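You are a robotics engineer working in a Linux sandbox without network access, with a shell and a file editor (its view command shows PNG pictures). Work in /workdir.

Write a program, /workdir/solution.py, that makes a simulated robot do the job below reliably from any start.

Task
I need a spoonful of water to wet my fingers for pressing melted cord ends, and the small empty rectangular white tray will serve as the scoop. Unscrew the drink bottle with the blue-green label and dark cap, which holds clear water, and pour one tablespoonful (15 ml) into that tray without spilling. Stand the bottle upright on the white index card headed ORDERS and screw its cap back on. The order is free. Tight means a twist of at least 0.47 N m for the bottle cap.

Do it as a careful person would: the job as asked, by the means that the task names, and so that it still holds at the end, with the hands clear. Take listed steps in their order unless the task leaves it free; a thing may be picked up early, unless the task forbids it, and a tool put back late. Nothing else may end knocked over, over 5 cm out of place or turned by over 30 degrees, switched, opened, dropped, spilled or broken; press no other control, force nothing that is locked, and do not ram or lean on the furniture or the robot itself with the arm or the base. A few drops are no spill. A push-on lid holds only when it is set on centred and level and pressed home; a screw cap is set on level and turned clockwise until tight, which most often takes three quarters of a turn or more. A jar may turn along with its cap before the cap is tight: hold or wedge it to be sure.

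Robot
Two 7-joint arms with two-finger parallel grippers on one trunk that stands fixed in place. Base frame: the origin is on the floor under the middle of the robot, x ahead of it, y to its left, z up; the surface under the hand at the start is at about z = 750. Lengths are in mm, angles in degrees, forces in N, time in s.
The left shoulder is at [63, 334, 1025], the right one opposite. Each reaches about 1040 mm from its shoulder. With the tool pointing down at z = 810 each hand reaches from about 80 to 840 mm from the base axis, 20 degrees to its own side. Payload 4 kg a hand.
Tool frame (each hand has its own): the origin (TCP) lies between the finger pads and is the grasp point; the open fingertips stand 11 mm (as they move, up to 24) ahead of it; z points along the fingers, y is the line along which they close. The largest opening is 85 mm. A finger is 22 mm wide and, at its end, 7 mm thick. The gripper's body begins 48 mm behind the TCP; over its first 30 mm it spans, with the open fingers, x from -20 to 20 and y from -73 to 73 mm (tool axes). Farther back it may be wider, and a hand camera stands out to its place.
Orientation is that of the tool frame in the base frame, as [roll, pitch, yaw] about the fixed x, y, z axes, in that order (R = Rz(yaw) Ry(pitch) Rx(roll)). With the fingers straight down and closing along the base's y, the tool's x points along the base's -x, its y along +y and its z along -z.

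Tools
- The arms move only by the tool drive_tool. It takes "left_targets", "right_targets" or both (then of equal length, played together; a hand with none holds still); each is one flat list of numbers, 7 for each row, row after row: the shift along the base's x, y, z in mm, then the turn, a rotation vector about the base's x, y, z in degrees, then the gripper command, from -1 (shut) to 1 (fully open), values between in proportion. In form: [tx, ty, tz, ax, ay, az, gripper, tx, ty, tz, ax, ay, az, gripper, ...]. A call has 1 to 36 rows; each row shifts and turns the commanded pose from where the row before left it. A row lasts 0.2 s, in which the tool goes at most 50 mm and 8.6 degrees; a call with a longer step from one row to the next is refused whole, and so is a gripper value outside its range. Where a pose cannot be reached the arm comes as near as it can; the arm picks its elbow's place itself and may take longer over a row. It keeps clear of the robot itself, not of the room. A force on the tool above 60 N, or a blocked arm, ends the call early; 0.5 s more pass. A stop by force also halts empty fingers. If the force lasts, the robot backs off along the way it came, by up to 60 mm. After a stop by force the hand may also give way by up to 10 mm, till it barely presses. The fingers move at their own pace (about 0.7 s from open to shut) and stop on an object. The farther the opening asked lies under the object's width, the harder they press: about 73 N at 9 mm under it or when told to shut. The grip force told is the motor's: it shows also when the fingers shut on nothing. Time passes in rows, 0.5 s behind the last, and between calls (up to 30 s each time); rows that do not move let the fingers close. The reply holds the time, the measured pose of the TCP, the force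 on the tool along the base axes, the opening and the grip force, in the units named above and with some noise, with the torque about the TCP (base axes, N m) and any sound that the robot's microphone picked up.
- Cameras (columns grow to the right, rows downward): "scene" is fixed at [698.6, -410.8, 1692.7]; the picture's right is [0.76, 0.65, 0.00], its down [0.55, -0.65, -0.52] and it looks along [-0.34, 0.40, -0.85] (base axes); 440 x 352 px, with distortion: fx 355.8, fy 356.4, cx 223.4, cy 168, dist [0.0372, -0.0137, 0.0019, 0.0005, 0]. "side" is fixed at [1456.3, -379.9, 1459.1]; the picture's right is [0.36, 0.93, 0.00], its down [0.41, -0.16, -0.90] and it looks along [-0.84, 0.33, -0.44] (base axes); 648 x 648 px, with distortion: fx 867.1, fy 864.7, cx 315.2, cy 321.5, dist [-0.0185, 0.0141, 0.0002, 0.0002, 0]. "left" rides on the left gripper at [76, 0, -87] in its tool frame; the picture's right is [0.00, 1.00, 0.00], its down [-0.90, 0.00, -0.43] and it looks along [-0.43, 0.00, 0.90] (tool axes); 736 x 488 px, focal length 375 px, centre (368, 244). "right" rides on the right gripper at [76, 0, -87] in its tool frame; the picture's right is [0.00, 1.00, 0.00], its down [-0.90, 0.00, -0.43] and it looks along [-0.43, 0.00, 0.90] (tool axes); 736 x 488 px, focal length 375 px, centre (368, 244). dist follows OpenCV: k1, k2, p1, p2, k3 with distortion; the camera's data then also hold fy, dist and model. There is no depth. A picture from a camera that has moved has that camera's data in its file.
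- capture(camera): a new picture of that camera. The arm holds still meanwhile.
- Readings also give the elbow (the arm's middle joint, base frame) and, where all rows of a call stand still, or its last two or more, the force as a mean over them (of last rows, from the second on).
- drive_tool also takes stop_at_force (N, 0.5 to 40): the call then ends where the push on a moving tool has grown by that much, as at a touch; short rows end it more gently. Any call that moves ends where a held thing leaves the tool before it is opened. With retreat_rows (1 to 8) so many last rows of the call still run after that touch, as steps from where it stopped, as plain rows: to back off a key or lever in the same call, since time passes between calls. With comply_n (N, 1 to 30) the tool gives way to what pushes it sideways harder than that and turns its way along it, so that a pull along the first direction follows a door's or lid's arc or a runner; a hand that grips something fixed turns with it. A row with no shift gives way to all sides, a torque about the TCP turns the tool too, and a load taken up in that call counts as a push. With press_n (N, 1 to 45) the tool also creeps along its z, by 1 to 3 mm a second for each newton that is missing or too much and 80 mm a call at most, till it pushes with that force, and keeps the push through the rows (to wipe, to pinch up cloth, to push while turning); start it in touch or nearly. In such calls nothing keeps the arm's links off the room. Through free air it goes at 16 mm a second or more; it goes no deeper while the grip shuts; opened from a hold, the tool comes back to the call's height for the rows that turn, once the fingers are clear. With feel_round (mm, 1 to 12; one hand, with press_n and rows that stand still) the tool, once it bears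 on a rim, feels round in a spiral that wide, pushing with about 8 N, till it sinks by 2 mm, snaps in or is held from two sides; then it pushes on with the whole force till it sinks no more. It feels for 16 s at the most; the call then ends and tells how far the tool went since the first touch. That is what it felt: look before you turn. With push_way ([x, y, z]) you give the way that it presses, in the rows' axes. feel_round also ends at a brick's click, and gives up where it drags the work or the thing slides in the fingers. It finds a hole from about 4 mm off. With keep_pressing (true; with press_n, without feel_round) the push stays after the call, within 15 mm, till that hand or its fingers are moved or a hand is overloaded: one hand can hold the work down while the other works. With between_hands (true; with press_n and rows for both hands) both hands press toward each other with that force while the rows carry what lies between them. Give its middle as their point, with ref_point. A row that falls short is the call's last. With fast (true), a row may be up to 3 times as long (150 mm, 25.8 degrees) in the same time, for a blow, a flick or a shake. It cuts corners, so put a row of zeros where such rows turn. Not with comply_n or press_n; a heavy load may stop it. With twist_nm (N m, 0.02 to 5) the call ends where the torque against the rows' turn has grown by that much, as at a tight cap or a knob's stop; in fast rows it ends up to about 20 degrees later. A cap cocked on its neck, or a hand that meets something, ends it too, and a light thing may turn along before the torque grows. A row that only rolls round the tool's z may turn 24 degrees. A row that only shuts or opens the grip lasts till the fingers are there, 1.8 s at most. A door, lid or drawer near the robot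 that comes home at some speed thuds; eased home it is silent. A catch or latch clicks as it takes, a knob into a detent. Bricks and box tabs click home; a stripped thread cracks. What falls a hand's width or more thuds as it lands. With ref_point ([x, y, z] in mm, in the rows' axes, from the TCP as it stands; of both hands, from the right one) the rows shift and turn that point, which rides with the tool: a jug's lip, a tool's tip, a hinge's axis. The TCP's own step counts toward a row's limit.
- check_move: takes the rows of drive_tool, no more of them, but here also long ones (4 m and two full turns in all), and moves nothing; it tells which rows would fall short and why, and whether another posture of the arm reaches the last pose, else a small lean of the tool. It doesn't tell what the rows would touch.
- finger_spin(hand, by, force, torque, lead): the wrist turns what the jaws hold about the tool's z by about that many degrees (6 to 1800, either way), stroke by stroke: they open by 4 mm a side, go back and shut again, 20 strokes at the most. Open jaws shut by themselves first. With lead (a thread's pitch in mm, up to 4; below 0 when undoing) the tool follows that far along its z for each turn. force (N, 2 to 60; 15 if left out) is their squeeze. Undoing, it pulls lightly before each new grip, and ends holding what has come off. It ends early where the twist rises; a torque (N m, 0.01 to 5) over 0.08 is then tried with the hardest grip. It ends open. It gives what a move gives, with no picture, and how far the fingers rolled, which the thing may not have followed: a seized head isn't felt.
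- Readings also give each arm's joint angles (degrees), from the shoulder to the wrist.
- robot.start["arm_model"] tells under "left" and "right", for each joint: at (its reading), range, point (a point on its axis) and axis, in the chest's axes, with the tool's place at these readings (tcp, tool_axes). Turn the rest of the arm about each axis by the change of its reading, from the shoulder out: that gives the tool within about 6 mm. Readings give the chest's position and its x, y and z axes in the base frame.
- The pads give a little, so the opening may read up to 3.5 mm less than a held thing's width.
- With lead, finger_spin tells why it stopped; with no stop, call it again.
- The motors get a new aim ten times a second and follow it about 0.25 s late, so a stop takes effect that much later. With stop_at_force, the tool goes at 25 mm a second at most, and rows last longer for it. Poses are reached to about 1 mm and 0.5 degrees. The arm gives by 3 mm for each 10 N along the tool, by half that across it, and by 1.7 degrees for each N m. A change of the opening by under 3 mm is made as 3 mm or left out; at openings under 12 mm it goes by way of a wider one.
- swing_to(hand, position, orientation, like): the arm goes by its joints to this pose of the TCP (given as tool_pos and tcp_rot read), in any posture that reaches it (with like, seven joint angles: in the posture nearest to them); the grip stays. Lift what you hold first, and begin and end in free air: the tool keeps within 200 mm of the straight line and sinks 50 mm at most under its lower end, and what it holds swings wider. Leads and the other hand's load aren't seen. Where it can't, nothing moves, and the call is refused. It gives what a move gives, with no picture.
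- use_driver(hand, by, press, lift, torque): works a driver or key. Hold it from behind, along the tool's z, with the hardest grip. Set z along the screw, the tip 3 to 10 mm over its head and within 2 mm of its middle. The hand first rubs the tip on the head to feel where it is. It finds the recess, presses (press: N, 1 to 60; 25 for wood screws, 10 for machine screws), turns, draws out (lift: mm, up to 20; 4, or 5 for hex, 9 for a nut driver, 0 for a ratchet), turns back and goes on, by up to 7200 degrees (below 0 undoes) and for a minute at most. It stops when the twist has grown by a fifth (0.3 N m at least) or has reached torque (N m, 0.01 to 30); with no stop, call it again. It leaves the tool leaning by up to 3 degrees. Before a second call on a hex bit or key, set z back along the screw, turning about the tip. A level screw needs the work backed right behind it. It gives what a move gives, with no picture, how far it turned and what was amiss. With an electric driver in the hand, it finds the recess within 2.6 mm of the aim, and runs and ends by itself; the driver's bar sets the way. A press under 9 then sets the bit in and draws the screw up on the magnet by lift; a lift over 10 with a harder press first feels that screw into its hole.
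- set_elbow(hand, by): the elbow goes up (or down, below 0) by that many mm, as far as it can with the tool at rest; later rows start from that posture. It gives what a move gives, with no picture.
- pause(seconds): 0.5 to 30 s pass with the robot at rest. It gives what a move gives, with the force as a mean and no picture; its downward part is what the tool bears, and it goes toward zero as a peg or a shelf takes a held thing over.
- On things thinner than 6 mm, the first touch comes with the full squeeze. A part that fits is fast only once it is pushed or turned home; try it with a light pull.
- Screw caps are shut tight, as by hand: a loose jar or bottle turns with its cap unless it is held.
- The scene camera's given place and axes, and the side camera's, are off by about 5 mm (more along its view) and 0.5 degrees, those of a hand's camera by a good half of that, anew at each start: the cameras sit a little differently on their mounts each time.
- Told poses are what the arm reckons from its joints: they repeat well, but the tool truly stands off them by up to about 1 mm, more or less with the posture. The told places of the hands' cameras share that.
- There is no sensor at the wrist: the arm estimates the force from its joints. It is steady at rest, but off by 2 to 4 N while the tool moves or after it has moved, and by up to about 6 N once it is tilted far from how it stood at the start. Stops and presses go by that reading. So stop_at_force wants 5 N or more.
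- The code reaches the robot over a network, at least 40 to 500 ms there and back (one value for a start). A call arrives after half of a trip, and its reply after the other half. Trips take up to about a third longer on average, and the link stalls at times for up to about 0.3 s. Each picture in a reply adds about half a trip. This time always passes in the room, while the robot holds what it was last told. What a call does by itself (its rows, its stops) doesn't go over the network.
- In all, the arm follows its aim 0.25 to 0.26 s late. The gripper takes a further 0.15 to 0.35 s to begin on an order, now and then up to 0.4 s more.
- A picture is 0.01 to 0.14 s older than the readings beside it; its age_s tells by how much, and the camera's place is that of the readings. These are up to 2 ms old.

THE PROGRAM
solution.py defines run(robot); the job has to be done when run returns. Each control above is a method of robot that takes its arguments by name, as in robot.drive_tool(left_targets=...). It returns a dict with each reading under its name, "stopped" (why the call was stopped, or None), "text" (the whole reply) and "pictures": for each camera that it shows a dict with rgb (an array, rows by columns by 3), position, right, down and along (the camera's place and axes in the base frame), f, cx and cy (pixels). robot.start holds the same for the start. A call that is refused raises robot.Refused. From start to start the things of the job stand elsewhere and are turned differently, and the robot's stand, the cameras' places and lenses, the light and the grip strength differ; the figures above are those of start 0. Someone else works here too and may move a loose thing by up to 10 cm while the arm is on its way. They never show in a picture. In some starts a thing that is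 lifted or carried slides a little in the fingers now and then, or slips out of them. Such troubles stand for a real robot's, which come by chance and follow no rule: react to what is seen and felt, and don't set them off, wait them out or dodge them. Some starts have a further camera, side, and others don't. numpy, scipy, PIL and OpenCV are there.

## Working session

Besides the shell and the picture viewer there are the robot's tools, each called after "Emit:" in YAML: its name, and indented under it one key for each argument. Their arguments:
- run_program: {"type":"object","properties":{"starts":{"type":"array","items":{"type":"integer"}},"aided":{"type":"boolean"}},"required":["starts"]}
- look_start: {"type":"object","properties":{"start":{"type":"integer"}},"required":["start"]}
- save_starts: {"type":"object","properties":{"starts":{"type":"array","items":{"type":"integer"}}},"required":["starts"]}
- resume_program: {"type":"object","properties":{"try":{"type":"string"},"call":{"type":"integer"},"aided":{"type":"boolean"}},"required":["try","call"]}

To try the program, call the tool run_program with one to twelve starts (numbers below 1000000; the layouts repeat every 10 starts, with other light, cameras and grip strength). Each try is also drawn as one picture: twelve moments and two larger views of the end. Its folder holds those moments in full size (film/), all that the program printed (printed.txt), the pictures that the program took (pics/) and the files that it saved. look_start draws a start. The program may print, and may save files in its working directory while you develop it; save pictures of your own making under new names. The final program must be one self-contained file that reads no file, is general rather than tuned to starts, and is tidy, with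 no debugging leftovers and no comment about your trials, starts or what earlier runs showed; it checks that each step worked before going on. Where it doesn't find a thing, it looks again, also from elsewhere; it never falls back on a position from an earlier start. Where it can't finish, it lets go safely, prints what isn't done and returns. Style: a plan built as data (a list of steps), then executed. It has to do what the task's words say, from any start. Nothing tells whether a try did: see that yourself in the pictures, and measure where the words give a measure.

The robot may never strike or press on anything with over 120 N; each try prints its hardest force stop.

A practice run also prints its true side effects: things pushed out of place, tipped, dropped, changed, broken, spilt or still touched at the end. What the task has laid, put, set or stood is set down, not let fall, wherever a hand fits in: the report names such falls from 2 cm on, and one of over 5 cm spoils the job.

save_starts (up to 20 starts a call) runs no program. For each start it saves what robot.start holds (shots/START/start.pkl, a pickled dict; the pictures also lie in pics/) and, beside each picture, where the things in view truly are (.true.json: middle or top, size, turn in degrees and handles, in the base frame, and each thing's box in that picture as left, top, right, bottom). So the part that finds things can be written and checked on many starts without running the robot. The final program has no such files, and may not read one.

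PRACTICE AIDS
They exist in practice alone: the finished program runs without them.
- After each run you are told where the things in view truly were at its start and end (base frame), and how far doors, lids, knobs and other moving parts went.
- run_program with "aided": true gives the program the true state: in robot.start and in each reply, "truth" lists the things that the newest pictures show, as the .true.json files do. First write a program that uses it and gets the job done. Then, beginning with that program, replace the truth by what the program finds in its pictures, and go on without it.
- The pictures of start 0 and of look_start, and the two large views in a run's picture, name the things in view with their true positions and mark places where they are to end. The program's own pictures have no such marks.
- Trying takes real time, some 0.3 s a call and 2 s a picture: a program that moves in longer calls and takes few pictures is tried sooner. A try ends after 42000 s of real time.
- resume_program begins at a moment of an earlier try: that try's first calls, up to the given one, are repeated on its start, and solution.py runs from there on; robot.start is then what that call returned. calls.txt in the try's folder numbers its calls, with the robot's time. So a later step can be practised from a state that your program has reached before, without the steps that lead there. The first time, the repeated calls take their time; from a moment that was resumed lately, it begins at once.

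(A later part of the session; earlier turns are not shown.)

```bash
cd /workdir; python3 -c "
import pickle, json, glob
for s in range(20):
    d=pickle.load(open(f'shots/{s}/start.pkl','rb'))
    th={}
    for f in glob.glob(f'shots/{s}/pics/*.true.json'):
        for t in json.load(open(f))['things']:
            th.setdefault(t['name'],t).setdefault('cams',[]).append(f.split('_')[-1][:-10])
    print(s, d['left_tool_pos'], d['right_tool_pos'], d['chest position'], d['left_tcp_rot'], d['right_tcp_rot'])
    for n,t in sorted(th.items()): print('    ',n,t.get('centre'),t.get('size'),t.get('yaw'),t.get('foot_top_z'),t['cams']) if 'size' in t else print('    ',t)
    print('    ', {c:(p['rgb'].shape[:2],round(p['f']), p['position'].round().tolist()) for c,p in d['pictures'].items()})
"
```

```text
0 [358.6, 115.6, 1170.1] [398.1, -230.4, 1099.9] [0.0, 0.0, 1024.8] [-180.0, 0.1, -180.0] [179.9, 0.0, 180.0]
     bead tray [499.0, -247.0, 759.0] [120.0, 85.0, 18.0] -153.0 [750.0, 768.0] ['side', 'scene', 'right', 'left']
     bottle cap [522.0, -91.0, 950.0] [41.0, 41.0, 15.0] 133.0 [942.0, 957.0] ['side', 'scene', 'right', 'left']
     index card [421.0, 361.0, 751.0] [127.0, 76.0, 2.0] -162.0 [750.0, 752.0] ['side', 'scene', 'right', 'left']
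     sports drink bottle [522.0, -91.0, 852.0] [74.0, 74.0, 204.0] 133.0 [750.0, 954.0] ['side', 'scene', 'right', 'left']
     {'scene': ((352, 440), 356, [699.0, -411.0, 1693.0]), 'right': ((488, 736), 375, [322.0, -230.0, 1186.0]), 'left': ((488, 736), 375, [281.0, 115.0, 1256.0]), 'side': ((648, 648), 867, [1456.0, -380.0, 1459.0])}
1 [383.0, 253.6, 1150.5] [437.1, -141.7, 1097.5] [0.1, -0.0, 1024.7] [180.0, 0.0, 179.9] [-180.0, 0.0, 180.0]
     bead tray [332.0, -115.0, 759.0] [120.0, 85.0, 18.0] 159.0 [750.0, 768.0] ['side', 'scene', 'right', 'left']
     bottle cap [520.0, 50.0, 950.0] [41.0, 41.0, 15.0] -57.0 [942.0, 957.0] ['side', 'scene', 'right', 'left']
     index card [452.0, 343.0, 751.0] [127.0, 76.0, 2.0] -115.0 [750.0, 752.0] ['side', 'scene', 'right', 'left']
     {'name': 'paracord', 'centre': [630.0, 53.0, 753.0], 'corners': [[705.0, 400.0, 752.0], [705.0, 400.0, 752.0], [632.0, -249.0, 752.0], [632.0, -249.0, 752.0]], 'top_z': 763.0, 'box': [46, 362, 114, 657], 'cams': ['side', 'scene', 'right', 'left']}
     {'name': 'pepper dial', 'centre': [676.0, 136.0, 830.0], 'handles': [[677.0, 135.0, 833.0]], 'moves': 'turns', 'axis': [0.0, 0.0, 1.0], 'pivot': [677.0, 135.0, 830.0], 'now': 90.0, 'shut_open': [0.0, 90.0], 'box': [33, 416, 65, 428], 'cams': ['side', 'scene', 'right', 'left']}
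     {'name': 'salt dial', 'centre': [707.0, 98.0, 830.0], 'handles': [[706.0, 98.0, 833.0]], 'moves': 'turns', 'axis': [0.0, 0.0, 1.0], 'pivot': [706.0, 98.0, 830.0], 'now': 0.0, 'shut_open': [0.0, 90.0], 'box': [3, 408, 34, 418], 'cams': ['side', 'scene', 'right', 'left']}
     shaker lid [706.0, 98.0, 831.0] [44.0, 44.0, 6.0] -70.0 [828.0, 834.0] ['side', 'side', 'scene', 'scene', 'right', 'right', 'left', 'left']
     sports drink bottle [520.0, 50.0, 852.0] [74.0, 74.0, 204.0] -57.0 [750.0, 954.0] ['side', 'scene', 'right', 'left']
     {'scene': ((352, 440), 488, [952.0, 801.0, 1710.0]), 'right': ((488, 736), 375, [361.0, -142.0, 1184.0]), 'left': ((488, 736), 375, [307.0, 254.0, 1236.0]), 'side': ((648, 648), 664, [674.0, 849.0, 1163.0])}
2 [378.2, 261.9, 1151.9] [441.7, -128.6, 1130.4] [-0.0, 0.0, 1024.7] [-180.0, -0.1, 180.0] [-180.0, 0.0, -180.0]
     bead tray [423.0, -96.0, 759.0] [120.0, 85.0, 18.0] 31.0 [750.0, 768.0] ['side', 'scene', 'right', 'left']
     bottle cap [501.0, 56.0, 950.0] [41.0, 41.0, 15.0] 73.0 [942.0, 957.0] ['side', 'scene', 'right', 'left']
     index card [416.0, 293.0, 751.0] [127.0, 76.0, 2.0] -145.0 [750.0, 752.0] ['side', 'scene', 'right', 'left']
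     {'name': 'pepper dial', 'centre': [626.0, 186.0, 830.0], 'handles': [[627.0, 185.0, 833.0]], 'moves': 'turns', 'axis': [0.0, 0.0, 1.0], 'pivot': [627.0, 185.0, 830.0], 'now': 90.0, 'shut_open': [0.0, 90.0], 'box': [489, 534, 530, 556], 'cams': ['side', 'scene', 'right', 'left']}
     pepper shaker [627.0, 185.0, 791.0] [42.0, 42.0, 82.0] -52.0 [750.0, 831.0] ['side', 'scene', 'right', 'left']
     {'name': 'right sunglasses arm', 'centre': [711.0, -144.0, 773.0], 'handles': [[683.0, -146.0, 774.0]], 'moves': 'turns', 'axis': [0.0, 0.0, -1.0], 'pivot': [761.0, -140.0, 778.0], 'now': 0.0, 'shut_open': [0.0, 90.0], 'cams': ['side', 'scene', 'right', 'left']}
     {'name': 'salt dial', 'centre': [657.0, 148.0, 830.0], 'handles': [[656.0, 148.0, 833.0]], 'moves': 'turns', 'axis': [0.0, 0.0, 1.0], 'pivot': [656.0, 148.0, 830.0], 'now': 0.0, 'shut_open': [0.0, 90.0], 'box': [462, 563, 505, 588], 'cams': ['side', 'scene', 'right', 'left']}
     shaker lid [627.0, 185.0, 831.0] [44.0, 44.0, 6.0] -52.0 [828.0, 834.0] ['side', 'side', 'scene', 'scene', 'right', 'right', 'left', 'left']
     sports drink bottle [501.0, 56.0, 852.0] [74.0, 74.0, 204.0] 73.0 [750.0, 954.0] ['side', 'scene', 'right', 'left']
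     {'scene': ((352, 440), 452, [823.0, 400.0, 1562.0]), 'right': ((488, 736), 375, [366.0, -128.0, 1217.0]), 'left': ((488, 736), 375, [301.0, 262.0, 1238.0]), 'side': ((648, 648), 763, [1102.0, -107.0, 1222.0])}
3 [437.3, 140.5, 1126.6] [435.8, -145.3, 1113.6] [-0.2, -0.0, 1024.6] [-179.9, -0.1, 179.8] [-180.0, -0.1, 180.0]
     bead tray [295.0, -270.0, 759.0] [120.0, 85.0, 18.0] 64.0 [750.0, 768.0] ['side', 'scene', 'right', 'left']
     bottle cap [490.0, -19.0, 950.0] [41.0, 41.0, 15.0] 40.0 [942.0, 957.0] ['side', 'side', 'scene', 'scene', 'right', 'right', 'left', 'left']
     index card [370.0, 280.0, 751.0] [127.0, 76.0, 2.0] -89.0 [750.0, 752.0] ['side', 'scene', 'right', 'left']
     {'name': 'left sunglasses arm', 'centre': [696.0, -24.0, 773.0], 'handles': [[668.0, -30.0, 772.0]], 'moves': 'turns', 'axis': [0.0, 0.0, 1.0], 'pivot': [743.0, -13.0, 778.0], 'now': -0.0, 'shut_open': [0.0, 82.0], 'box': [490, 528, 583, 545], 'cams': ['side', 'scene', 'right', 'left']}
     {'name': 'paracord', 'centre': [580.0, 103.0, 753.0], 'corners': [[655.0, 450.0, 752.0], [655.0, 450.0, 752.0], [582.0, -199.0, 752.0], [582.0, -199.0, 752.0]], 'top_z': 763.0, 'box': [364, 460, 652, 559], 'cams': ['side', 'scene', 'right', 'left']}
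     {'name': 'pepper dial', 'centre': [626.0, 186.0, 830.0], 'handles': [[627.0, 185.0, 833.0]], 'moves': 'turns', 'axis': [0.0, 0.0, 1.0], 'pivot': [627.0, 185.0, 830.0], 'now': 90.0, 'shut_open': [0.0, 90.0], 'cams': ['side', 'scene', 'right', 'left']}
     pepper shaker [627.0, 185.0, 791.0] [42.0, 42.0, 82.0] -52.0 [750.0, 831.0] ['side', 'scene', 'right', 'left']
     {'name': 'right sunglasses arm', 'centre': [711.0, -144.0, 773.0], 'handles': [[683.0, -146.0, 774.0]], 'moves': 'turns', 'axis': [0.0, 0.0, -1.0], 'pivot': [761.0, -140.0, 778.0], 'now': 0.0, 'shut_open': [0.0, 90.0], 'box': [441, 557, 534, 599], 'cams': ['side', 'scene', 'right', 'left']}
     {'name': 'salt dial', 'centre': [657.0, 148.0, 830.0], 'handles': [[656.0, 148.0, 833.0]], 'moves': 'turns', 'axis': [0.0, 0.0, 1.0], 'pivot': [656.0, 148.0, 830.0], 'now': 0.0, 'shut_open': [0.0, 90.0], 'cams': ['side', 'scene', 'right', 'left']}
     salt shaker [656.0, 148.0, 791.0] [42.0, 42.0, 82.0] -70.0 [750.0, 831.0] ['side', 'scene', 'right', 'left']
     shaker lid [627.0, 185.0, 831.0] [44.0, 44.0, 6.0] -52.0 [828.0, 834.0] ['side', 'side', 'scene', 'scene', 'right', 'right', 'left', 'left']
     sports drink bottle [490.0, -19.0, 852.0] [74.0, 74.0, 204.0] 40.0 [750.0, 954.0] ['side', 'scene', 'right', 'left']
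     {'scene': ((352, 440), 488, [745.0, -213.0, 1677.0]), 'right': ((488, 736), 375, [359.0, -146.0, 1200.0]), 'left': ((488, 736), 375, [362.0, 141.0, 1213.0]), 'side': ((648, 648), 867, [1238.0, -728.0, 1176.0])}
4 [447.0, 108.1, 1124.2] [406.7, -214.4, 1091.8] [-0.0, 0.0, 1024.9] [-180.0, 0.0, 180.0] [180.0, 0.0, 180.0]
     bead tray [515.0, -226.0, 759.0] [120.0, 85.0, 18.0] -42.0 [750.0, 768.0] ['side', 'scene', 'right', 'left']
     bottle cap [532.0, -56.0, 950.0] [41.0, 41.0, 15.0] -63.0 [942.0, 957.0] ['side', 'scene', 'right', 'left']
     index card [367.0, 30.0, 751.0] [127.0, 76.0, 2.0] -113.0 [750.0, 752.0] ['side', 'scene', 'right', 'left']
     {'name': 'paracord', 'centre': [630.0, 53.0, 753.0], 'corners': [[705.0, 400.0, 752.0], [705.0, 400.0, 752.0], [632.0, -249.0, 752.0], [632.0, -249.0, 752.0]], 'top_z': 763.0, 'box': [36, 495, 129, 657], 'cams': ['side', 'scene', 'right', 'left']}
     {'name': 'pepper dial', 'centre': [676.0, 136.0, 830.0], 'handles': [[677.0, 135.0, 833.0]], 'moves': 'turns', 'axis': [0.0, 0.0, 1.0], 'pivot': [677.0, 135.0, 830.0], 'now': 90.0, 'shut_open': [0.0, 90.0], 'box': [27, 595, 80, 620], 'cams': ['side', 'scene', 'right', 'left']}
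     pepper shaker [677.0, 135.0, 791.0] [42.0, 42.0, 82.0] -52.0 [750.0, 831.0] ['side', 'scene', 'right', 'left']
     {'name': 'salt dial', 'centre': [707.0, 98.0, 830.0], 'handles': [[706.0, 98.0, 833.0]], 'moves': 'turns', 'axis': [0.0, 0.0, 1.0], 'pivot': [706.0, 98.0, 830.0], 'now': 0.0, 'shut_open': [0.0, 90.0], 'box': [-21, 582, 25, 604], 'cams': ['side', 'scene', 'right', 'left']}
     salt shaker [706.0, 98.0, 791.0] [42.0, 42.0, 82.0] -70.0 [750.0, 831.0] ['side', 'scene', 'right', 'left']
     shaker lid [677.0, 135.0, 831.0] [44.0, 44.0, 6.0] -52.0 [828.0, 834.0] ['side', 'side', 'scene', 'scene', 'right', 'right', 'left', 'left']
     sports drink bottle [532.0, -56.0, 852.0] [74.0, 74.0, 204.0] -63.0 [750.0, 954.0] ['side', 'scene', 'right', 'left']
     {'scene': ((352, 440), 488, [1040.0, -606.0, 1777.0]), 'right': ((488, 736), 375, [330.0, -214.0, 1178.0]), 'left': ((488, 736), 375, [370.0, 108.0, 1211.0]), 'side': ((648, 648), 732, [744.0, 616.0, 1110.0])}
5 [365.7, 91.5, 1151.8] [376.2, -265.3, 1140.2] [0.1, 0.0, 1024.8] [180.0, 0.1, -179.9] [180.0, 0.0, 179.9]
     bead tray [468.0, -304.0, 759.0] [120.0, 85.0, 18.0] -167.0 [750.0, 768.0] ['side', 'scene', 'right', 'left']
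     bottle cap [511.0, -101.0, 950.0] [41.0, 41.0, 15.0] -177.0 [942.0, 957.0] ['side', 'scene', 'right', 'left']
     index card [420.0, 321.0, 751.0] [127.0, 76.0, 2.0] 84.0 [750.0, 752.0] ['side', 'scene', 'right', 'left']
     {'name': 'pepper dial', 'centre': [626.0, 136.0, 830.0], 'handles': [[627.0, 135.0, 833.0]], 'moves': 'turns', 'axis': [0.0, 0.0, 1.0], 'pivot': [627.0, 135.0, 830.0], 'now': 90.0, 'shut_open': [0.0, 90.0], 'box': [392, 490, 424, 502], 'cams': ['side', 'scene', 'right', 'left']}
     {'name': 'salt dial', 'centre': [657.0, 98.0, 830.0], 'handles': [[656.0, 98.0, 833.0]], 'moves': 'turns', 'axis': [0.0, 0.0, 1.0], 'pivot': [656.0, 98.0, 830.0], 'now': 0.0, 'shut_open': [0.0, 90.0], 'box': [355, 502, 389, 515], 'cams': ['side', 'scene', 'right', 'left']}
     shaker lid [627.0, 135.0, 831.0] [44.0, 44.0, 6.0] -52.0 [828.0, 834.0] ['side', 'side', 'scene', 'scene', 'right', 'right', 'left', 'left']
     sports drink bottle [511.0, -101.0, 852.0] [74.0, 74.0, 204.0] -177.0 [750.0, 954.0] ['side', 'scene', 'right', 'left']
     {'scene': ((352, 440), 414, [-106.0, -366.0, 1660.0]), 'right': ((488, 736), 375, [299.0, -265.0, 1226.0]), 'left': ((488, 736), 375, [289.0, 91.0, 1238.0]), 'side': ((648, 648), 622, [1252.0, 94.0, 1139.0])}
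6 [458.8, 436.8, 1102.9] [368.4, -75.9, 1146.0] [-0.1, 0.0, 1024.9] [179.9, 0.1, -180.0] [-180.0, 0.0, -180.0]
     bead tray [282.0, -16.0, 759.0] [120.0, 85.0, 18.0] 3.0 [750.0, 768.0] ['side', 'scene', 'right', 'left']
     bottle cap [496.0, 129.0, 950.0] [41.0, 41.0, 15.0] 72.0 [942.0, 957.0] ['side', 'scene', 'right', 'left']
     cord lock [655.0, 608.0, 756.0] [16.0, 12.0, 20.0] -115.0 [750.0, 762.0] ['side', 'scene', 'right', 'left']
     {'name': 'green plunger', 'centre': [645.0, 612.0, 756.0], 'handles': [[638.0, 615.0, 756.0]], 'moves': 'slides', 'axis': [0.91, -0.42, 0.0], 'now': -0.0, 'shut_open': [0.0, 4.0], 'cams': ['side', 'scene', 'right', 'left']}
     index card [310.0, 253.0, 751.0] [127.0, 76.0, 2.0] -27.0 [750.0, 752.0] ['side', 'scene', 'right', 'left']
     {'name': 'paracord offcut', 'centre': [516.0, 476.0, 752.0], 'corners': [[535.0, 610.0, 752.0], [535.0, 610.0, 752.0], [505.0, 340.0, 752.0], [505.0, 340.0, 752.0]], 'top_z': 752.0, 'box': [541, 357, 628, 423], 'cams': ['side', 'scene', 'right', 'left']}
     {'name': 'pepper dial', 'centre': [626.0, 186.0, 830.0], 'handles': [[627.0, 185.0, 833.0]], 'moves': 'turns', 'axis': [0.0, 0.0, 1.0], 'pivot': [627.0, 185.0, 830.0], 'now': 90.0, 'shut_open': [0.0, 90.0], 'box': [570, 448, 598, 463], 'cams': ['side', 'scene', 'right', 'left']}
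     pepper shaker [627.0, 185.0, 791.0] [42.0, 42.0, 82.0] -52.0 [750.0, 831.0] ['side', 'scene', 'right', 'left']
     {'name': 'salt dial', 'centre': [657.0, 148.0, 830.0], 'handles': [[656.0, 148.0, 833.0]], 'moves': 'turns', 'axis': [0.0, 0.0, 1.0], 'pivot': [656.0, 148.0, 830.0], 'now': 0.0, 'shut_open': [0.0, 90.0], 'box': [580, 472, 610, 488], 'cams': ['side', 'scene', 'right', 'left']}
     shaker lid [627.0, 185.0, 831.0] [44.0, 44.0, 6.0] -52.0 [828.0, 834.0] ['side', 'side', 'scene', 'scene', 'right', 'right', 'left', 'left']
     sports drink bottle [496.0, 129.0, 852.0] [74.0, 74.0, 204.0] 72.0 [750.0, 954.0] ['side', 'scene', 'right', 'left']
     {'scene': ((352, 440), 433, [824.0, 56.0, 1593.0]), 'right': ((488, 736), 375, [291.0, -76.0, 1232.0]), 'left': ((488, 736), 375, [382.0, 436.0, 1189.0]), 'side': ((648, 648), 867, [914.0, -699.0, 1452.0])}
7 [357.6, 408.9, 1170.5] [374.5, -32.5, 1108.0] [-0.0, 0.0, 1024.7] [-180.0, -0.1, 180.0] [179.9, 0.0, 179.9]
     bead tray [378.0, 26.0, 759.0] [120.0, 85.0, 18.0] 139.0 [750.0, 768.0] ['side', 'scene', 'right', 'left']
     bottle cap [540.0, 141.0, 950.0] [41.0, 41.0, 15.0] 52.0 [942.0, 957.0] ['side', 'scene', 'right', 'left']
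     index card [415.0, 443.0, 751.0] [127.0, 76.0, 2.0] -132.0 [750.0, 752.0] ['side', 'scene', 'right', 'left']
     sports drink bottle [540.0, 141.0, 852.0] [74.0, 74.0, 204.0] 52.0 [750.0, 954.0] ['side', 'scene', 'right', 'left']
     {'scene': ((352, 440), 433, [828.0, 567.0, 1571.0]), 'right': ((488, 736), 375, [298.0, -32.0, 1194.0]), 'left': ((488, 736), 375, [281.0, 408.0, 1257.0]), 'side': ((648, 648), 743, [1064.0, -91.0, 1291.0])}
8 [356.3, 121.3, 1175.8] [337.3, -166.0, 1169.8] [-0.1, 0.1, 1024.7] [180.0, 0.0, -180.0] [-179.9, -0.1, -180.0]
     bead tray [333.0, -198.0, 759.0] [120.0, 85.0, 18.0] -173.0 [750.0, 768.0] ['side', 'scene', 'right', 'left']
     bottle cap [542.0, -49.0, 950.0] [41.0, 41.0, 15.0] 158.0 [942.0, 957.0] ['side', 'scene', 'right', 'left']
     index card [459.0, 321.0, 751.0] [127.0, 76.0, 2.0] -60.0 [750.0, 752.0] ['side', 'scene', 'right', 'left']
     sports drink bottle [542.0, -49.0, 852.0] [74.0, 74.0, 204.0] 158.0 [750.0, 954.0] ['side', 'scene', 'right', 'left']
     {'scene': ((352, 440), 408, [966.0, 418.0, 1421.0]), 'right': ((488, 736), 375, [261.0, -167.0, 1256.0]), 'left': ((488, 736), 375, [281.0, 122.0, 1262.0]), 'side': ((648, 648), 695, [1074.0, -208.0, 1276.0])}
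9 [434.4, 150.0, 1125.9] [350.6, -135.7, 1169.9] [-0.1, -0.0, 1024.6] [179.9, 0.1, 180.0] [179.9, 0.0, -180.0]
     bead tray [474.0, -124.0, 759.0] [120.0, 85.0, 18.0] 72.0 [750.0, 768.0] ['side', 'scene', 'right', 'left']
     bottle cap [494.0, 22.0, 950.0] [41.0, 41.0, 15.0] 161.0 [942.0, 957.0] ['side', 'scene', 'right', 'left']
     index card [286.0, 25.0, 751.0] [127.0, 76.0, 2.0] 105.0 [750.0, 752.0] ['side', 'scene', 'right', 'left']
     {'name': 'paracord', 'centre': [580.0, 103.0, 753.0], 'corners': [[655.0, 450.0, 752.0], [655.0, 450.0, 752.0], [582.0, -199.0, 752.0], [582.0, -199.0, 752.0]], 'top_z': 763.0, 'box': [413, 381, 636, 561], 'cams': ['side', 'scene', 'right', 'left']}
     {'name': 'pepper dial', 'centre': [626.0, 186.0, 830.0], 'handles': [[627.0, 185.0, 833.0]], 'moves': 'turns', 'axis': [0.0, 0.0, 1.0], 'pivot': [627.0, 185.0, 830.0], 'now': 90.0, 'shut_open': [0.0, 90.0], 'box': [562, 383, 587, 391], 'cams': ['side', 'scene', 'right', 'left']}
< truncated lines 94-125 >
...], 'now': 90.0, 'shut_open': [0.0, 90.0], 'box': [498, 375, 522, 381], 'cams': ['side', 'scene', 'right', 'left']}
     pepper shaker [627.0, 185.0, 791.0] [42.0, 42.0, 82.0] -52.0 [750.0, 831.0] ['side', 'scene', 'right', 'left']
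     {'name': 'salt dial', 'centre': [657.0, 148.0, 830.0], 'handles': [[656.0, 148.0, 833.0]], 'moves': 'turns', 'axis': [0.0, 0.0, 1.0], 'pivot': [656.0, 148.0, 830.0], 'now': 0.0, 'shut_open': [0.0, 90.0], 'box': [531, 381, 557, 388], 'cams': ['side', 'scene', 'right', 'left']}
     salt shaker [656.0, 148.0, 791.0] [42.0, 42.0, 82.0] -70.0 [750.0, 831.0] ['side', 'scene', 'right', 'left']
     shaker lid [627.0, 185.0, 831.0] [44.0, 44.0, 6.0] -52.0 [828.0, 834.0] ['side', 'side', 'scene', 'scene', 'right', 'right', 'left', 'left']
     sports drink bottle [501.0, 56.0, 852.0] [74.0, 74.0, 204.0] 73.0 [750.0, 954.0] ['side', 'scene', 'right', 'left']
     {'scene': ((352, 440), 472, [1015.0, 215.0, 1437.0]), 'right': ((488, 736), 375, [290.0, -87.0, 1248.0]), 'left': ((488, 736), 375, [368.0, 313.0, 1203.0]), 'side': ((648, 648), 728, [240.0, -690.0, 1119.0])}
13 [414.8, 198.2, 1116.4] [433.8, -153.2, 1127.7] [0.3, 0.0, 1024.9] [-180.0, 0.1, 180.0] [180.0, 0.1, 179.9]
     bead tray [295.0, -270.0, 759.0] [120.0, 85.0, 18.0] 64.0 [750.0, 768.0] ['side', 'scene', 'right', 'left']
     bottle cap [490.0, -19.0, 950.0] [41.0, 41.0, 15.0] 40.0 [942.0, 957.0] ['side', 'scene', 'right', 'left']
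     index card [370.0, 280.0, 751.0] [127.0, 76.0, 2.0] -89.0 [750.0, 752.0] ['side', 'scene', 'right', 'left']
     {'name': 'paracord', 'centre': [580.0, 103.0, 753.0], 'corners': [[655.0, 450.0, 752.0], [655.0, 450.0, 752.0], [582.0, -199.0, 752.0], [582.0, -199.0, 752.0]], 'top_z': 763.0, 'box': [66, 477, 478, 657], 'cams': ['side', 'scene', 'right', 'left']}
     {'name': 'pepper dial', 'centre': [626.0, 186.0, 830.0], 'handles': [[627.0, 185.0, 833.0]], 'moves': 'turns', 'axis': [0.0, 0.0, 1.0], 'pivot': [627.0, 185.0, 830.0], 'now': 90.0, 'shut_open': [0.0, 90.0], 'box': [283, 540, 315, 560], 'cams': ['side', 'scene', 'right', 'left']}
     pepper shaker [627.0, 185.0, 791.0] [42.0, 42.0, 82.0] -52.0 [750.0, 831.0] ['side', 'scene', 'right', 'left']
     {'name': 'right sunglasses arm', 'centre': [711.0, -144.0, 773.0], 'handles': [[683.0, -146.0, 774.0]], 'moves': 'turns', 'axis': [0.0, 0.0, -1.0], 'pivot': [761.0, -140.0, 778.0], 'now': 0.0, 'shut_open': [0.0, 90.0], 'box': [-11, 518, 73, 570], 'cams': ['side', 'scene', 'right', 'left']}
     {'name': 'salt dial', 'centre': [657.0, 148.0, 830.0], 'handles': [[656.0, 148.0, 833.0]], 'moves': 'turns', 'axis': [0.0, 0.0, 1.0], 'pivot': [656.0, 148.0, 830.0], 'now': 0.0, 'shut_open': [0.0, 90.0], 'box': [238, 545, 270, 565], 'cams': ['side', 'scene', 'right', 'left']}
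     salt shaker [656.0, 148.0, 791.0] [42.0, 42.0, 82.0] -70.0 [750.0, 831.0] ['side', 'scene', 'right', 'left']
     shaker lid [627.0, 185.0, 831.0] [44.0, 44.0, 6.0] -52.0 [828.0, 834.0] ['side', 'side', 'scene', 'scene', 'right', 'right', 'left', 'left']
     sports drink bottle [490.0, -19.0, 852.0] [74.0, 74.0, 204.0] 40.0 [750.0, 954.0] ['side', 'scene', 'right', 'left']
     {'scene': ((352, 440), 470, [881.0, -326.0, 1513.0]), 'right': ((488, 736), 375, [358.0, -154.0, 1214.0]), 'left': ((488, 736), 375, [338.0, 199.0, 1202.0]), 'side': ((648, 648), 867, [1259.0, 543.0, 1464.0])}
14 [364.0, 94.4, 1147.0] [390.5, -243.4, 1122.4] [-0.1, -0.0, 1024.9] [-180.0, 0.0, 180.0] [179.9, 0.1, 179.9]
     bead tray [515.0, -226.0, 759.0] [120.0, 85.0, 18.0] -42.0 [750.0, 768.0] ['side', 'scene', 'right', 'left']
     bottle cap [532.0, -56.0, 950.0] [41.0, 41.0, 15.0] -63.0 [942.0, 957.0] ['side', 'scene', 'right', 'left']
     index card [367.0, 30.0, 751.0] [127.0, 76.0, 2.0] -113.0 [750.0, 752.0] ['side', 'scene', 'right', 'left']
     {'name': 'pepper dial', 'centre': [676.0, 136.0, 830.0], 'handles': [[677.0, 135.0, 833.0]], 'moves': 'turns', 'axis': [0.0, 0.0, 1.0], 'pivot': [677.0, 135.0, 830.0], 'now': 90.0, 'shut_open': [0.0, 90.0], 'cams': ['side', 'scene', 'right', 'left']}
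     shaker lid [677.0, 135.0, 831.0] [44.0, 44.0, 6.0] -52.0 [828.0, 834.0] ['side', 'scene', 'right', 'left']
     sports drink bottle [532.0, -56.0, 852.0] [74.0, 74.0, 204.0] -63.0 [750.0, 954.0] ['side', 'scene', 'right', 'left']
     {'scene': ((352, 440), 378, [777.0, -461.0, 1579.0]), 'right': ((488, 736), 375, [314.0, -244.0, 1208.0]), 'left': ((488, 736), 375, [288.0, 95.0, 1233.0]), 'side': ((648, 648), 816, [1058.0, 187.0, 1287.0])}
15 [361.6, 103.1, 1143.3] [333.1, -175.9, 1178.4] [0.0, -0.0, 1024.9] [180.0, 0.0, 180.0] [180.0, 0.0, 179.9]
     bead tray [468.0, -304.0, 759.0] [120.0, 85.0, 18.0] -166.0 [750.0, 768.0] ['side', 'scene', 'right', 'left']
     bottle cap [511.0, -101.0, 950.0] [41.0, 41.0, 15.0] -177.0 [942.0, 957.0] ['side', 'scene', 'right', 'left']
     index card [420.0, 321.0, 751.0] [127.0, 76.0, 2.0] 84.0 [750.0, 752.0] ['side', 'scene', 'right', 'left']
     {'name': 'paracord', 'centre': [580.0, 53.0, 753.0], 'corners': [[655.0, 400.0, 752.0], [655.0, 400.0, 752.0], [582.0, -249.0, 752.0], [582.0, -249.0, 752.0]], 'top_z': 763.0, 'box': [243, 397, 642, 521], 'cams': ['side', 'scene', 'right', 'left']}
     {'name': 'pepper dial', 'centre': [626.0, 136.0, 830.0], 'handles': [[626.0, 136.0, 833.0]], 'moves': 'turns', 'axis': [0.0, 0.0, 1.0], 'pivot': [626.0, 136.0, 830.0], 'now': 90.0, 'shut_open': [0.0, 90.0], 'box': [494, 392, 518, 404], 'cams': ['side', 'scene', 'right', 'left']}
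     pepper shaker [626.0, 136.0, 791.0] [42.0, 42.0, 82.0] -52.0 [750.0, 831.0] ['side', 'scene', 'right', 'left']
     {'name': 'salt dial', 'centre': [657.0, 98.0, 830.0], 'handles': [[656.0, 98.0, 833.0]], 'moves': 'turns', 'axis': [0.0, 0.0, 1.0], 'pivot': [656.0, 98.0, 830.0], 'now': 0.0, 'shut_open': [0.0, 90.0], 'box': [487, 411, 512, 423], 'cams': ['side', 'scene', 'right', 'left']}
     shaker lid [626.0, 136.0, 831.0] [44.0, 44.0, 6.0] -52.0 [828.0, 834.0] ['side', 'side', 'scene', 'scene', 'right', 'right', 'left', 'left']
     sports drink bottle [511.0, -101.0, 852.0] [74.0, 74.0, 204.0] -177.0 [750.0, 954.0] ['side', 'scene', 'right', 'left']
     {'scene': ((352, 440), 427, [918.0, 406.0, 1581.0]), 'right': ((488, 736), 375, [257.0, -176.0, 1265.0]), 'left': ((488, 736), 375, [286.0, 103.0, 1229.0]), 'side': ((648, 648), 867, [1336.0, -602.0, 1485.0])}
16 [380.1, 258.8, 1130.7] [374.0, -40.3, 1064.9] [-0.0, 0.1, 1024.8] [-180.0, 0.0, 180.0] [-180.0, 0.0, -180.0]
     bead tray [282.0, -16.0, 759.0] [120.0, 85.0, 18.0] 3.0 [750.0, 768.0] ['side', 'scene', 'right', 'left']
     bottle cap [496.0, 129.0, 950.0] [41.0, 41.0, 15.0] 72.0 [942.0, 957.0] ['side', 'scene', 'right', 'left']
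     index card [310.0, 253.0, 751.0] [127.0, 76.0, 2.0] -27.0 [750.0, 752.0] ['side', 'scene', 'right', 'left']
     {'name': 'left sunglasses arm', 'centre': [696.0, -24.0, 773.0], 'handles': [[668.0, -30.0, 772.0]], 'moves': 'turns', 'axis': [0.0, 0.0, 1.0], 'pivot': [743.0, -13.0, 778.0], 'now': -0.0, 'shut_open': [0.0, 82.0], 'box': [-21, 457, 20, 464], 'cams': ['side', 'scene', 'right', 'left']}
     {'name': 'paracord', 'centre': [580.0, 103.0, 753.0], 'corners': [[655.0, 450.0, 752.0], [655.0, 450.0, 752.0], [582.0, -199.0, 752.0], [582.0, -199.0, 752.0]], 'top_z': 763.0, 'box': [57, 412, 79, 657], 'cams': ['side', 'scene', 'right', 'left']}
     {'name': 'pepper dial', 'centre': [626.0, 186.0, 830.0], 'handles': [[627.0, 185.0, 833.0]], 'moves': 'turns', 'axis': [0.0, 0.0, 1.0], 'pivot': [627.0, 185.0, 830.0], 'now': 90.0, 'shut_open': [0.0, 90.0], 'box': [-19, 487, 22, 503], 'cams': ['side', 'scene', 'right', 'left']}
     pepper shaker [627.0, 185.0, 791.0] [42.0, 42.0, 82.0] -52.0 [750.0, 831.0] ['side', 'scene', 'right', 'left']
     {'name': 'salt dial', 'centre': [657.0, 148.0, 830.0], 'handles': [[656.0, 148.0, 833.0]], 'moves': 'turns', 'axis': [0.0, 0.0, 1.0], 'pivot': [656.0, 148.0, 830.0], 'now': 0.0, 'shut_open': [0.0, 90.0], 'box': [-21, 474, -11, 484], 'cams': ['side', 'scene', 'right', 'left']}
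     salt shaker [656.0, 148.0, 791.0] [42.0, 42.0, 82.0] -70.0 [750.0, 831.0] ['side', 'scene', 'right', 'left']
     shaker lid [627.0, 185.0, 831.0] [44.0, 44.0, 6.0] -52.0 [828.0, 834.0] ['side', 'side', 'scene', 'scene', 'right', 'right', 'left', 'left']
     sports drink bottle [496.0, 129.0, 852.0] [74.0, 74.0, 204.0] 72.0 [750.0, 954.0] ['side', 'scene', 'right', 'left']
     {'scene': ((352, 440), 473, [-162.0, 384.0, 1552.0]), 'right': ((488, 736), 375, [298.0, -41.0, 1151.0]), 'left': ((488, 736), 375, [304.0, 259.0, 1217.0]), 'side': ((648, 648), 724, [551.0, 828.0, 1157.0])}
17 [488.4, 395.7, 1088.5] [376.3, -4.0, 1099.2] [-0.2, -0.0, 1024.8] [-180.0, 0.0, -180.0] [180.0, 0.0, 179.9]
     bead tray [378.0, 26.0, 759.0] [120.0, 85.0, 18.0] 139.0 [750.0, 768.0] ['side', 'scene', 'right', 'left']
     bottle cap [540.0, 141.0, 950.0] [41.0, 41.0, 15.0] 52.0 [942.0, 957.0] ['side', 'scene', 'right', 'left']
     index card [415.0, 443.0, 751.0] [127.0, 76.0, 2.0] -133.0 [750.0, 752.0] ['side', 'scene', 'right', 'left']
     {'name': 'paracord', 'centre': [630.0, 153.0, 753.0], 'corners': [[705.0, 500.0, 752.0], [705.0, 500.0, 752.0], [632.0, -149.0, 752.0], [632.0, -149.0, 752.0]], 'top_z': 763.0, 'box': [297, 580, 651, 657], 'cams': ['side', 'scene', 'right', 'left']}
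     {'name': 'paracord offcut', 'centre': [566.0, 526.0, 752.0], 'corners': [[585.0, 660.0, 752.0], [585.0, 660.0, 752.0], [555.0, 390.0, 752.0], [555.0, 390.0, 752.0]], 'top_z': 752.0, 'box': [574, 518, 652, 536], 'cams': ['side', 'scene', 'right', 'left']}
     {'name': 'pepper dial', 'centre': [676.0, 236.0, 830.0], 'handles': [[677.0, 235.0, 833.0]], 'moves': 'turns', 'axis': [0.0, 0.0, 1.0], 'pivot': [677.0, 235.0, 830.0], 'now': 90.0, 'shut_open': [0.0, 90.0], 'box': [507, 563, 549, 587], 'cams': ['side', 'scene', 'right', 'left']}
     pepper shaker [677.0, 235.0, 791.0] [42.0, 42.0, 82.0] -52.0 [750.0, 831.0] ['side', 'scene', 'right', 'left']
     {'name': 'salt dial', 'centre': [707.0, 198.0, 830.0], 'handles': [[706.0, 198.0, 833.0]], 'moves': 'turns', 'axis': [0.0, 0.0, 1.0], 'pivot': [706.0, 198.0, 830.0], 'now': 0.0, 'shut_open': [0.0, 90.0], 'box': [489, 597, 534, 624], 'cams': ['side', 'scene', 'right', 'left']}
     salt shaker [706.0, 198.0, 791.0] [42.0, 42.0, 82.0] -70.0 [750.0, 831.0] ['side', 'scene', 'right', 'left']
     shaker lid [677.0, 235.0, 831.0] [44.0, 44.0, 6.0] -52.0 [828.0, 834.0] ['side', 'side', 'scene', 'scene', 'right', 'right', 'left', 'left']
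     sports drink bottle [540.0, 141.0, 852.0] [74.0, 74.0, 204.0] 52.0 [750.0, 954.0] ['side', 'scene', 'right', 'left']
     {'scene': ((352, 440), 360, [49.0, 765.0, 1511.0]), 'right': ((488, 736), 375, [301.0, -4.0, 1185.0]), 'left': ((488, 736), 375, [412.0, 396.0, 1175.0]), 'side': ((648, 648), 742, [1083.0, -111.0, 1219.0])}
18 [426.8, 170.3, 1089.1] [354.0, -125.7, 1187.3] [0.1, 0.0, 1024.8] [-179.9, 0.0, -179.9] [179.9, 0.0, -180.0]
     bead tray [333.0, -198.0, 759.0] [120.0, 85.0, 18.0] -173.0 [750.0, 768.0] ['side', 'scene', 'right', 'left']
     bottle cap [542.0, -49.0, 950.0] [41.0, 41.0, 15.0] 158.0 [942.0, 957.0] ['side', 'scene', 'right', 'left']
     index card [459.0, 321.0, 751.0] [127.0, 76.0, 2.0] -60.0 [750.0, 752.0] ['side', 'scene', 'right', 'left']
     {'name': 'paracord', 'centre': [630.0, 53.0, 753.0], 'corners': [[705.0, 400.0, 752.0], [705.0, 400.0, 752.0], [632.0, -249.0, 752.0], [632.0, -249.0, 752.0]], 'top_z': 763.0, 'box': [2, 418, 248, 657], 'cams': ['side', 'scene', 'right', 'left']}
     {'name': 'paracord offcut', 'centre': [566.0, 426.0, 752.0], 'corners': [[585.0, 560.0, 752.0], [585.0, 560.0, 752.0], [555.0, 290.0, 752.0], [555.0, 290.0, 752.0]], 'top_z': 752.0, 'box': [309, 591, 384, 657], 'cams': ['side', 'scene', 'right', 'left']}
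     {'name': 'pepper dial', 'centre': [676.0, 136.0, 830.0], 'handles': [[677.0, 135.0, 833.0]], 'moves': 'turns', 'axis': [0.0, 0.0, 1.0], 'pivot': [677.0, 135.0, 830.0], 'now': 90.0, 'shut_open': [0.0, 90.0], 'box': [79, 488, 117, 507], 'cams': ['side', 'scene', 'right', 'left']}
     pepper shaker [677.0, 135.0, 791.0] [42.0, 42.0, 82.0] -52.0 [750.0, 831.0] ['side', 'scene', 'right', 'left']
     {'name': 'salt dial', 'centre': [707.0, 98.0, 830.0], 'handles': [[706.0, 98.0, 833.0]], 'moves': 'turns', 'axis': [0.0, 0.0, 1.0], 'pivot': [706.0, 98.0, 830.0], 'now': 0.0, 'shut_open': [0.0, 90.0], 'box': [29, 485, 67, 503], 'cams': ['side', 'scene', 'right', 'left']}
     salt shaker [706.0, 98.0, 791.0] [42.0, 42.0, 82.0] -70.0 [750.0, 831.0] ['side', 'scene', 'right', 'left']
     shaker lid [677.0, 135.0, 831.0] [44.0, 44.0, 6.0] -52.0 [828.0, 834.0] ['side', 'side', 'scene', 'scene', 'right', 'right', 'left', 'left']
     sports drink bottle [542.0, -49.0, 852.0] [74.0, 74.0, 204.0] 158.0 [750.0, 954.0] ['side', 'scene', 'right', 'left']
     {'scene': ((352, 440), 440, [860.0, -420.0, 1418.0]), 'right': ((488, 736), 375, [277.0, -125.0, 1274.0]), 'left': ((488, 736), 375, [350.0, 170.0, 1175.0]), 'side': ((648, 648), 691, [904.0, 663.0, 1184.0])}
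19 [407.3, 214.0, 1160.2] [355.3, -123.9, 1166.9] [-0.0, -0.0, 1024.9] [180.0, 0.0, -179.9] [180.0, 0.0, 180.0]
     bead tray [474.0, -124.0, 759.0] [120.0, 85.0, 18.0] 72.0 [750.0, 768.0] ['side', 'scene', 'right', 'left']
     bottle cap [494.0, 22.0, 950.0] [41.0, 41.0, 15.0] 161.0 [942.0, 957.0] ['side', 'scene', 'right', 'left']
     index card [286.0, 25.0, 751.0] [127.0, 76.0, 2.0] 105.0 [750.0, 752.0] ['side', 'scene', 'right', 'left']
     {'name': 'pepper dial', 'centre': [626.0, 186.0, 830.0], 'handles': [[626.0, 186.0, 833.0]], 'moves': 'turns', 'axis': [0.0, 0.0, 1.0], 'pivot': [626.0, 186.0, 830.0], 'now': 90.0, 'shut_open': [0.0, 90.0], 'box': [545, 469, 581, 490], 'cams': ['side', 'scene', 'right', 'left']}
     pepper shaker [626.0, 186.0, 791.0] [42.0, 42.0, 82.0] -52.0 [750.0, 831.0] ['side', 'scene', 'right', 'left']
     {'name': 'salt dial', 'centre': [657.0, 148.0, 830.0], 'handles': [[656.0, 148.0, 833.0]], 'moves': 'turns', 'axis': [0.0, 0.0, 1.0], 'pivot': [656.0, 148.0, 830.0], 'now': 0.0, 'shut_open': [0.0, 90.0], 'box': [534, 499, 571, 524], 'cams': ['side', 'scene', 'right', 'left']}
     shaker lid [626.0, 186.0, 831.0] [44.0, 44.0, 6.0] -52.0 [828.0, 834.0] ['side', 'side', 'scene', 'scene', 'right', 'right', 'left', 'left']
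     sports drink bottle [494.0, 22.0, 852.0] [74.0, 74.0, 204.0] 161.0 [750.0, 954.0] ['side', 'scene', 'right', 'left']
     {'scene': ((352, 440), 412, [532.0, -627.0, 1447.0]), 'right': ((488, 736), 375, [279.0, -123.0, 1253.0]), 'left': ((488, 736), 375, [330.0, 214.0, 1246.0]), 'side': ((648, 648), 696, [1010.0, -240.0, 1299.0])}
```

```bash
cd /workdir; mkdir -p dev tmp; cat > dev/mont.py <<'E'
import sys, cv2, numpy as np
def mont(files, out, cols=3, w=520, labels=None):
    ims=[]
    for i,f in enumerate(files):
        im=cv2.imread(f) if isinstance(f,str) else f
        im=cv2.resize(im,(w,int(im.shape[0]*w/im.shape[1])),interpolation=cv2.INTER_AREA if im.shape[1]>w else cv2.INTER_CUBIC)
        lab=labels[i] if labels else (f[-28:] if isinstance(f,str) else str(i))
        cv2.putText(im,str(lab),(4,14),0,0.45,(0,255,255),1)
        ims.append(im)
    h=max(i.shape[0] for i in ims)
    rows=(len(ims)+cols-1)//cols
    M=np.zeros((rows*h,cols*w,3),np.uint8)
    for i,im in enumerate(ims): M[(i//cols)*h:(i//cols)*h+im.shape[0],(i%cols)*w:(i%cols+1)*w]=im
    cv2.imwrite(out,M)
if __name__=='__main__':
    mont(sys.argv[4:],sys.argv[1],int(sys.argv[2]),int(sys.argv[3]))
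E
python3 dev/mont.py tmp/m.png 3 560 $(for s in 1 2 3 4 5 6 7 8 9; do echo shots/$s/pics/000_right.png; done); python3 dev/mont.py tmp/m2.png 3 540 $(for s in 1 2 4 5 8 9; do echo shots/$s/pics/000_side.png; done)
```

```text
(no output)
```

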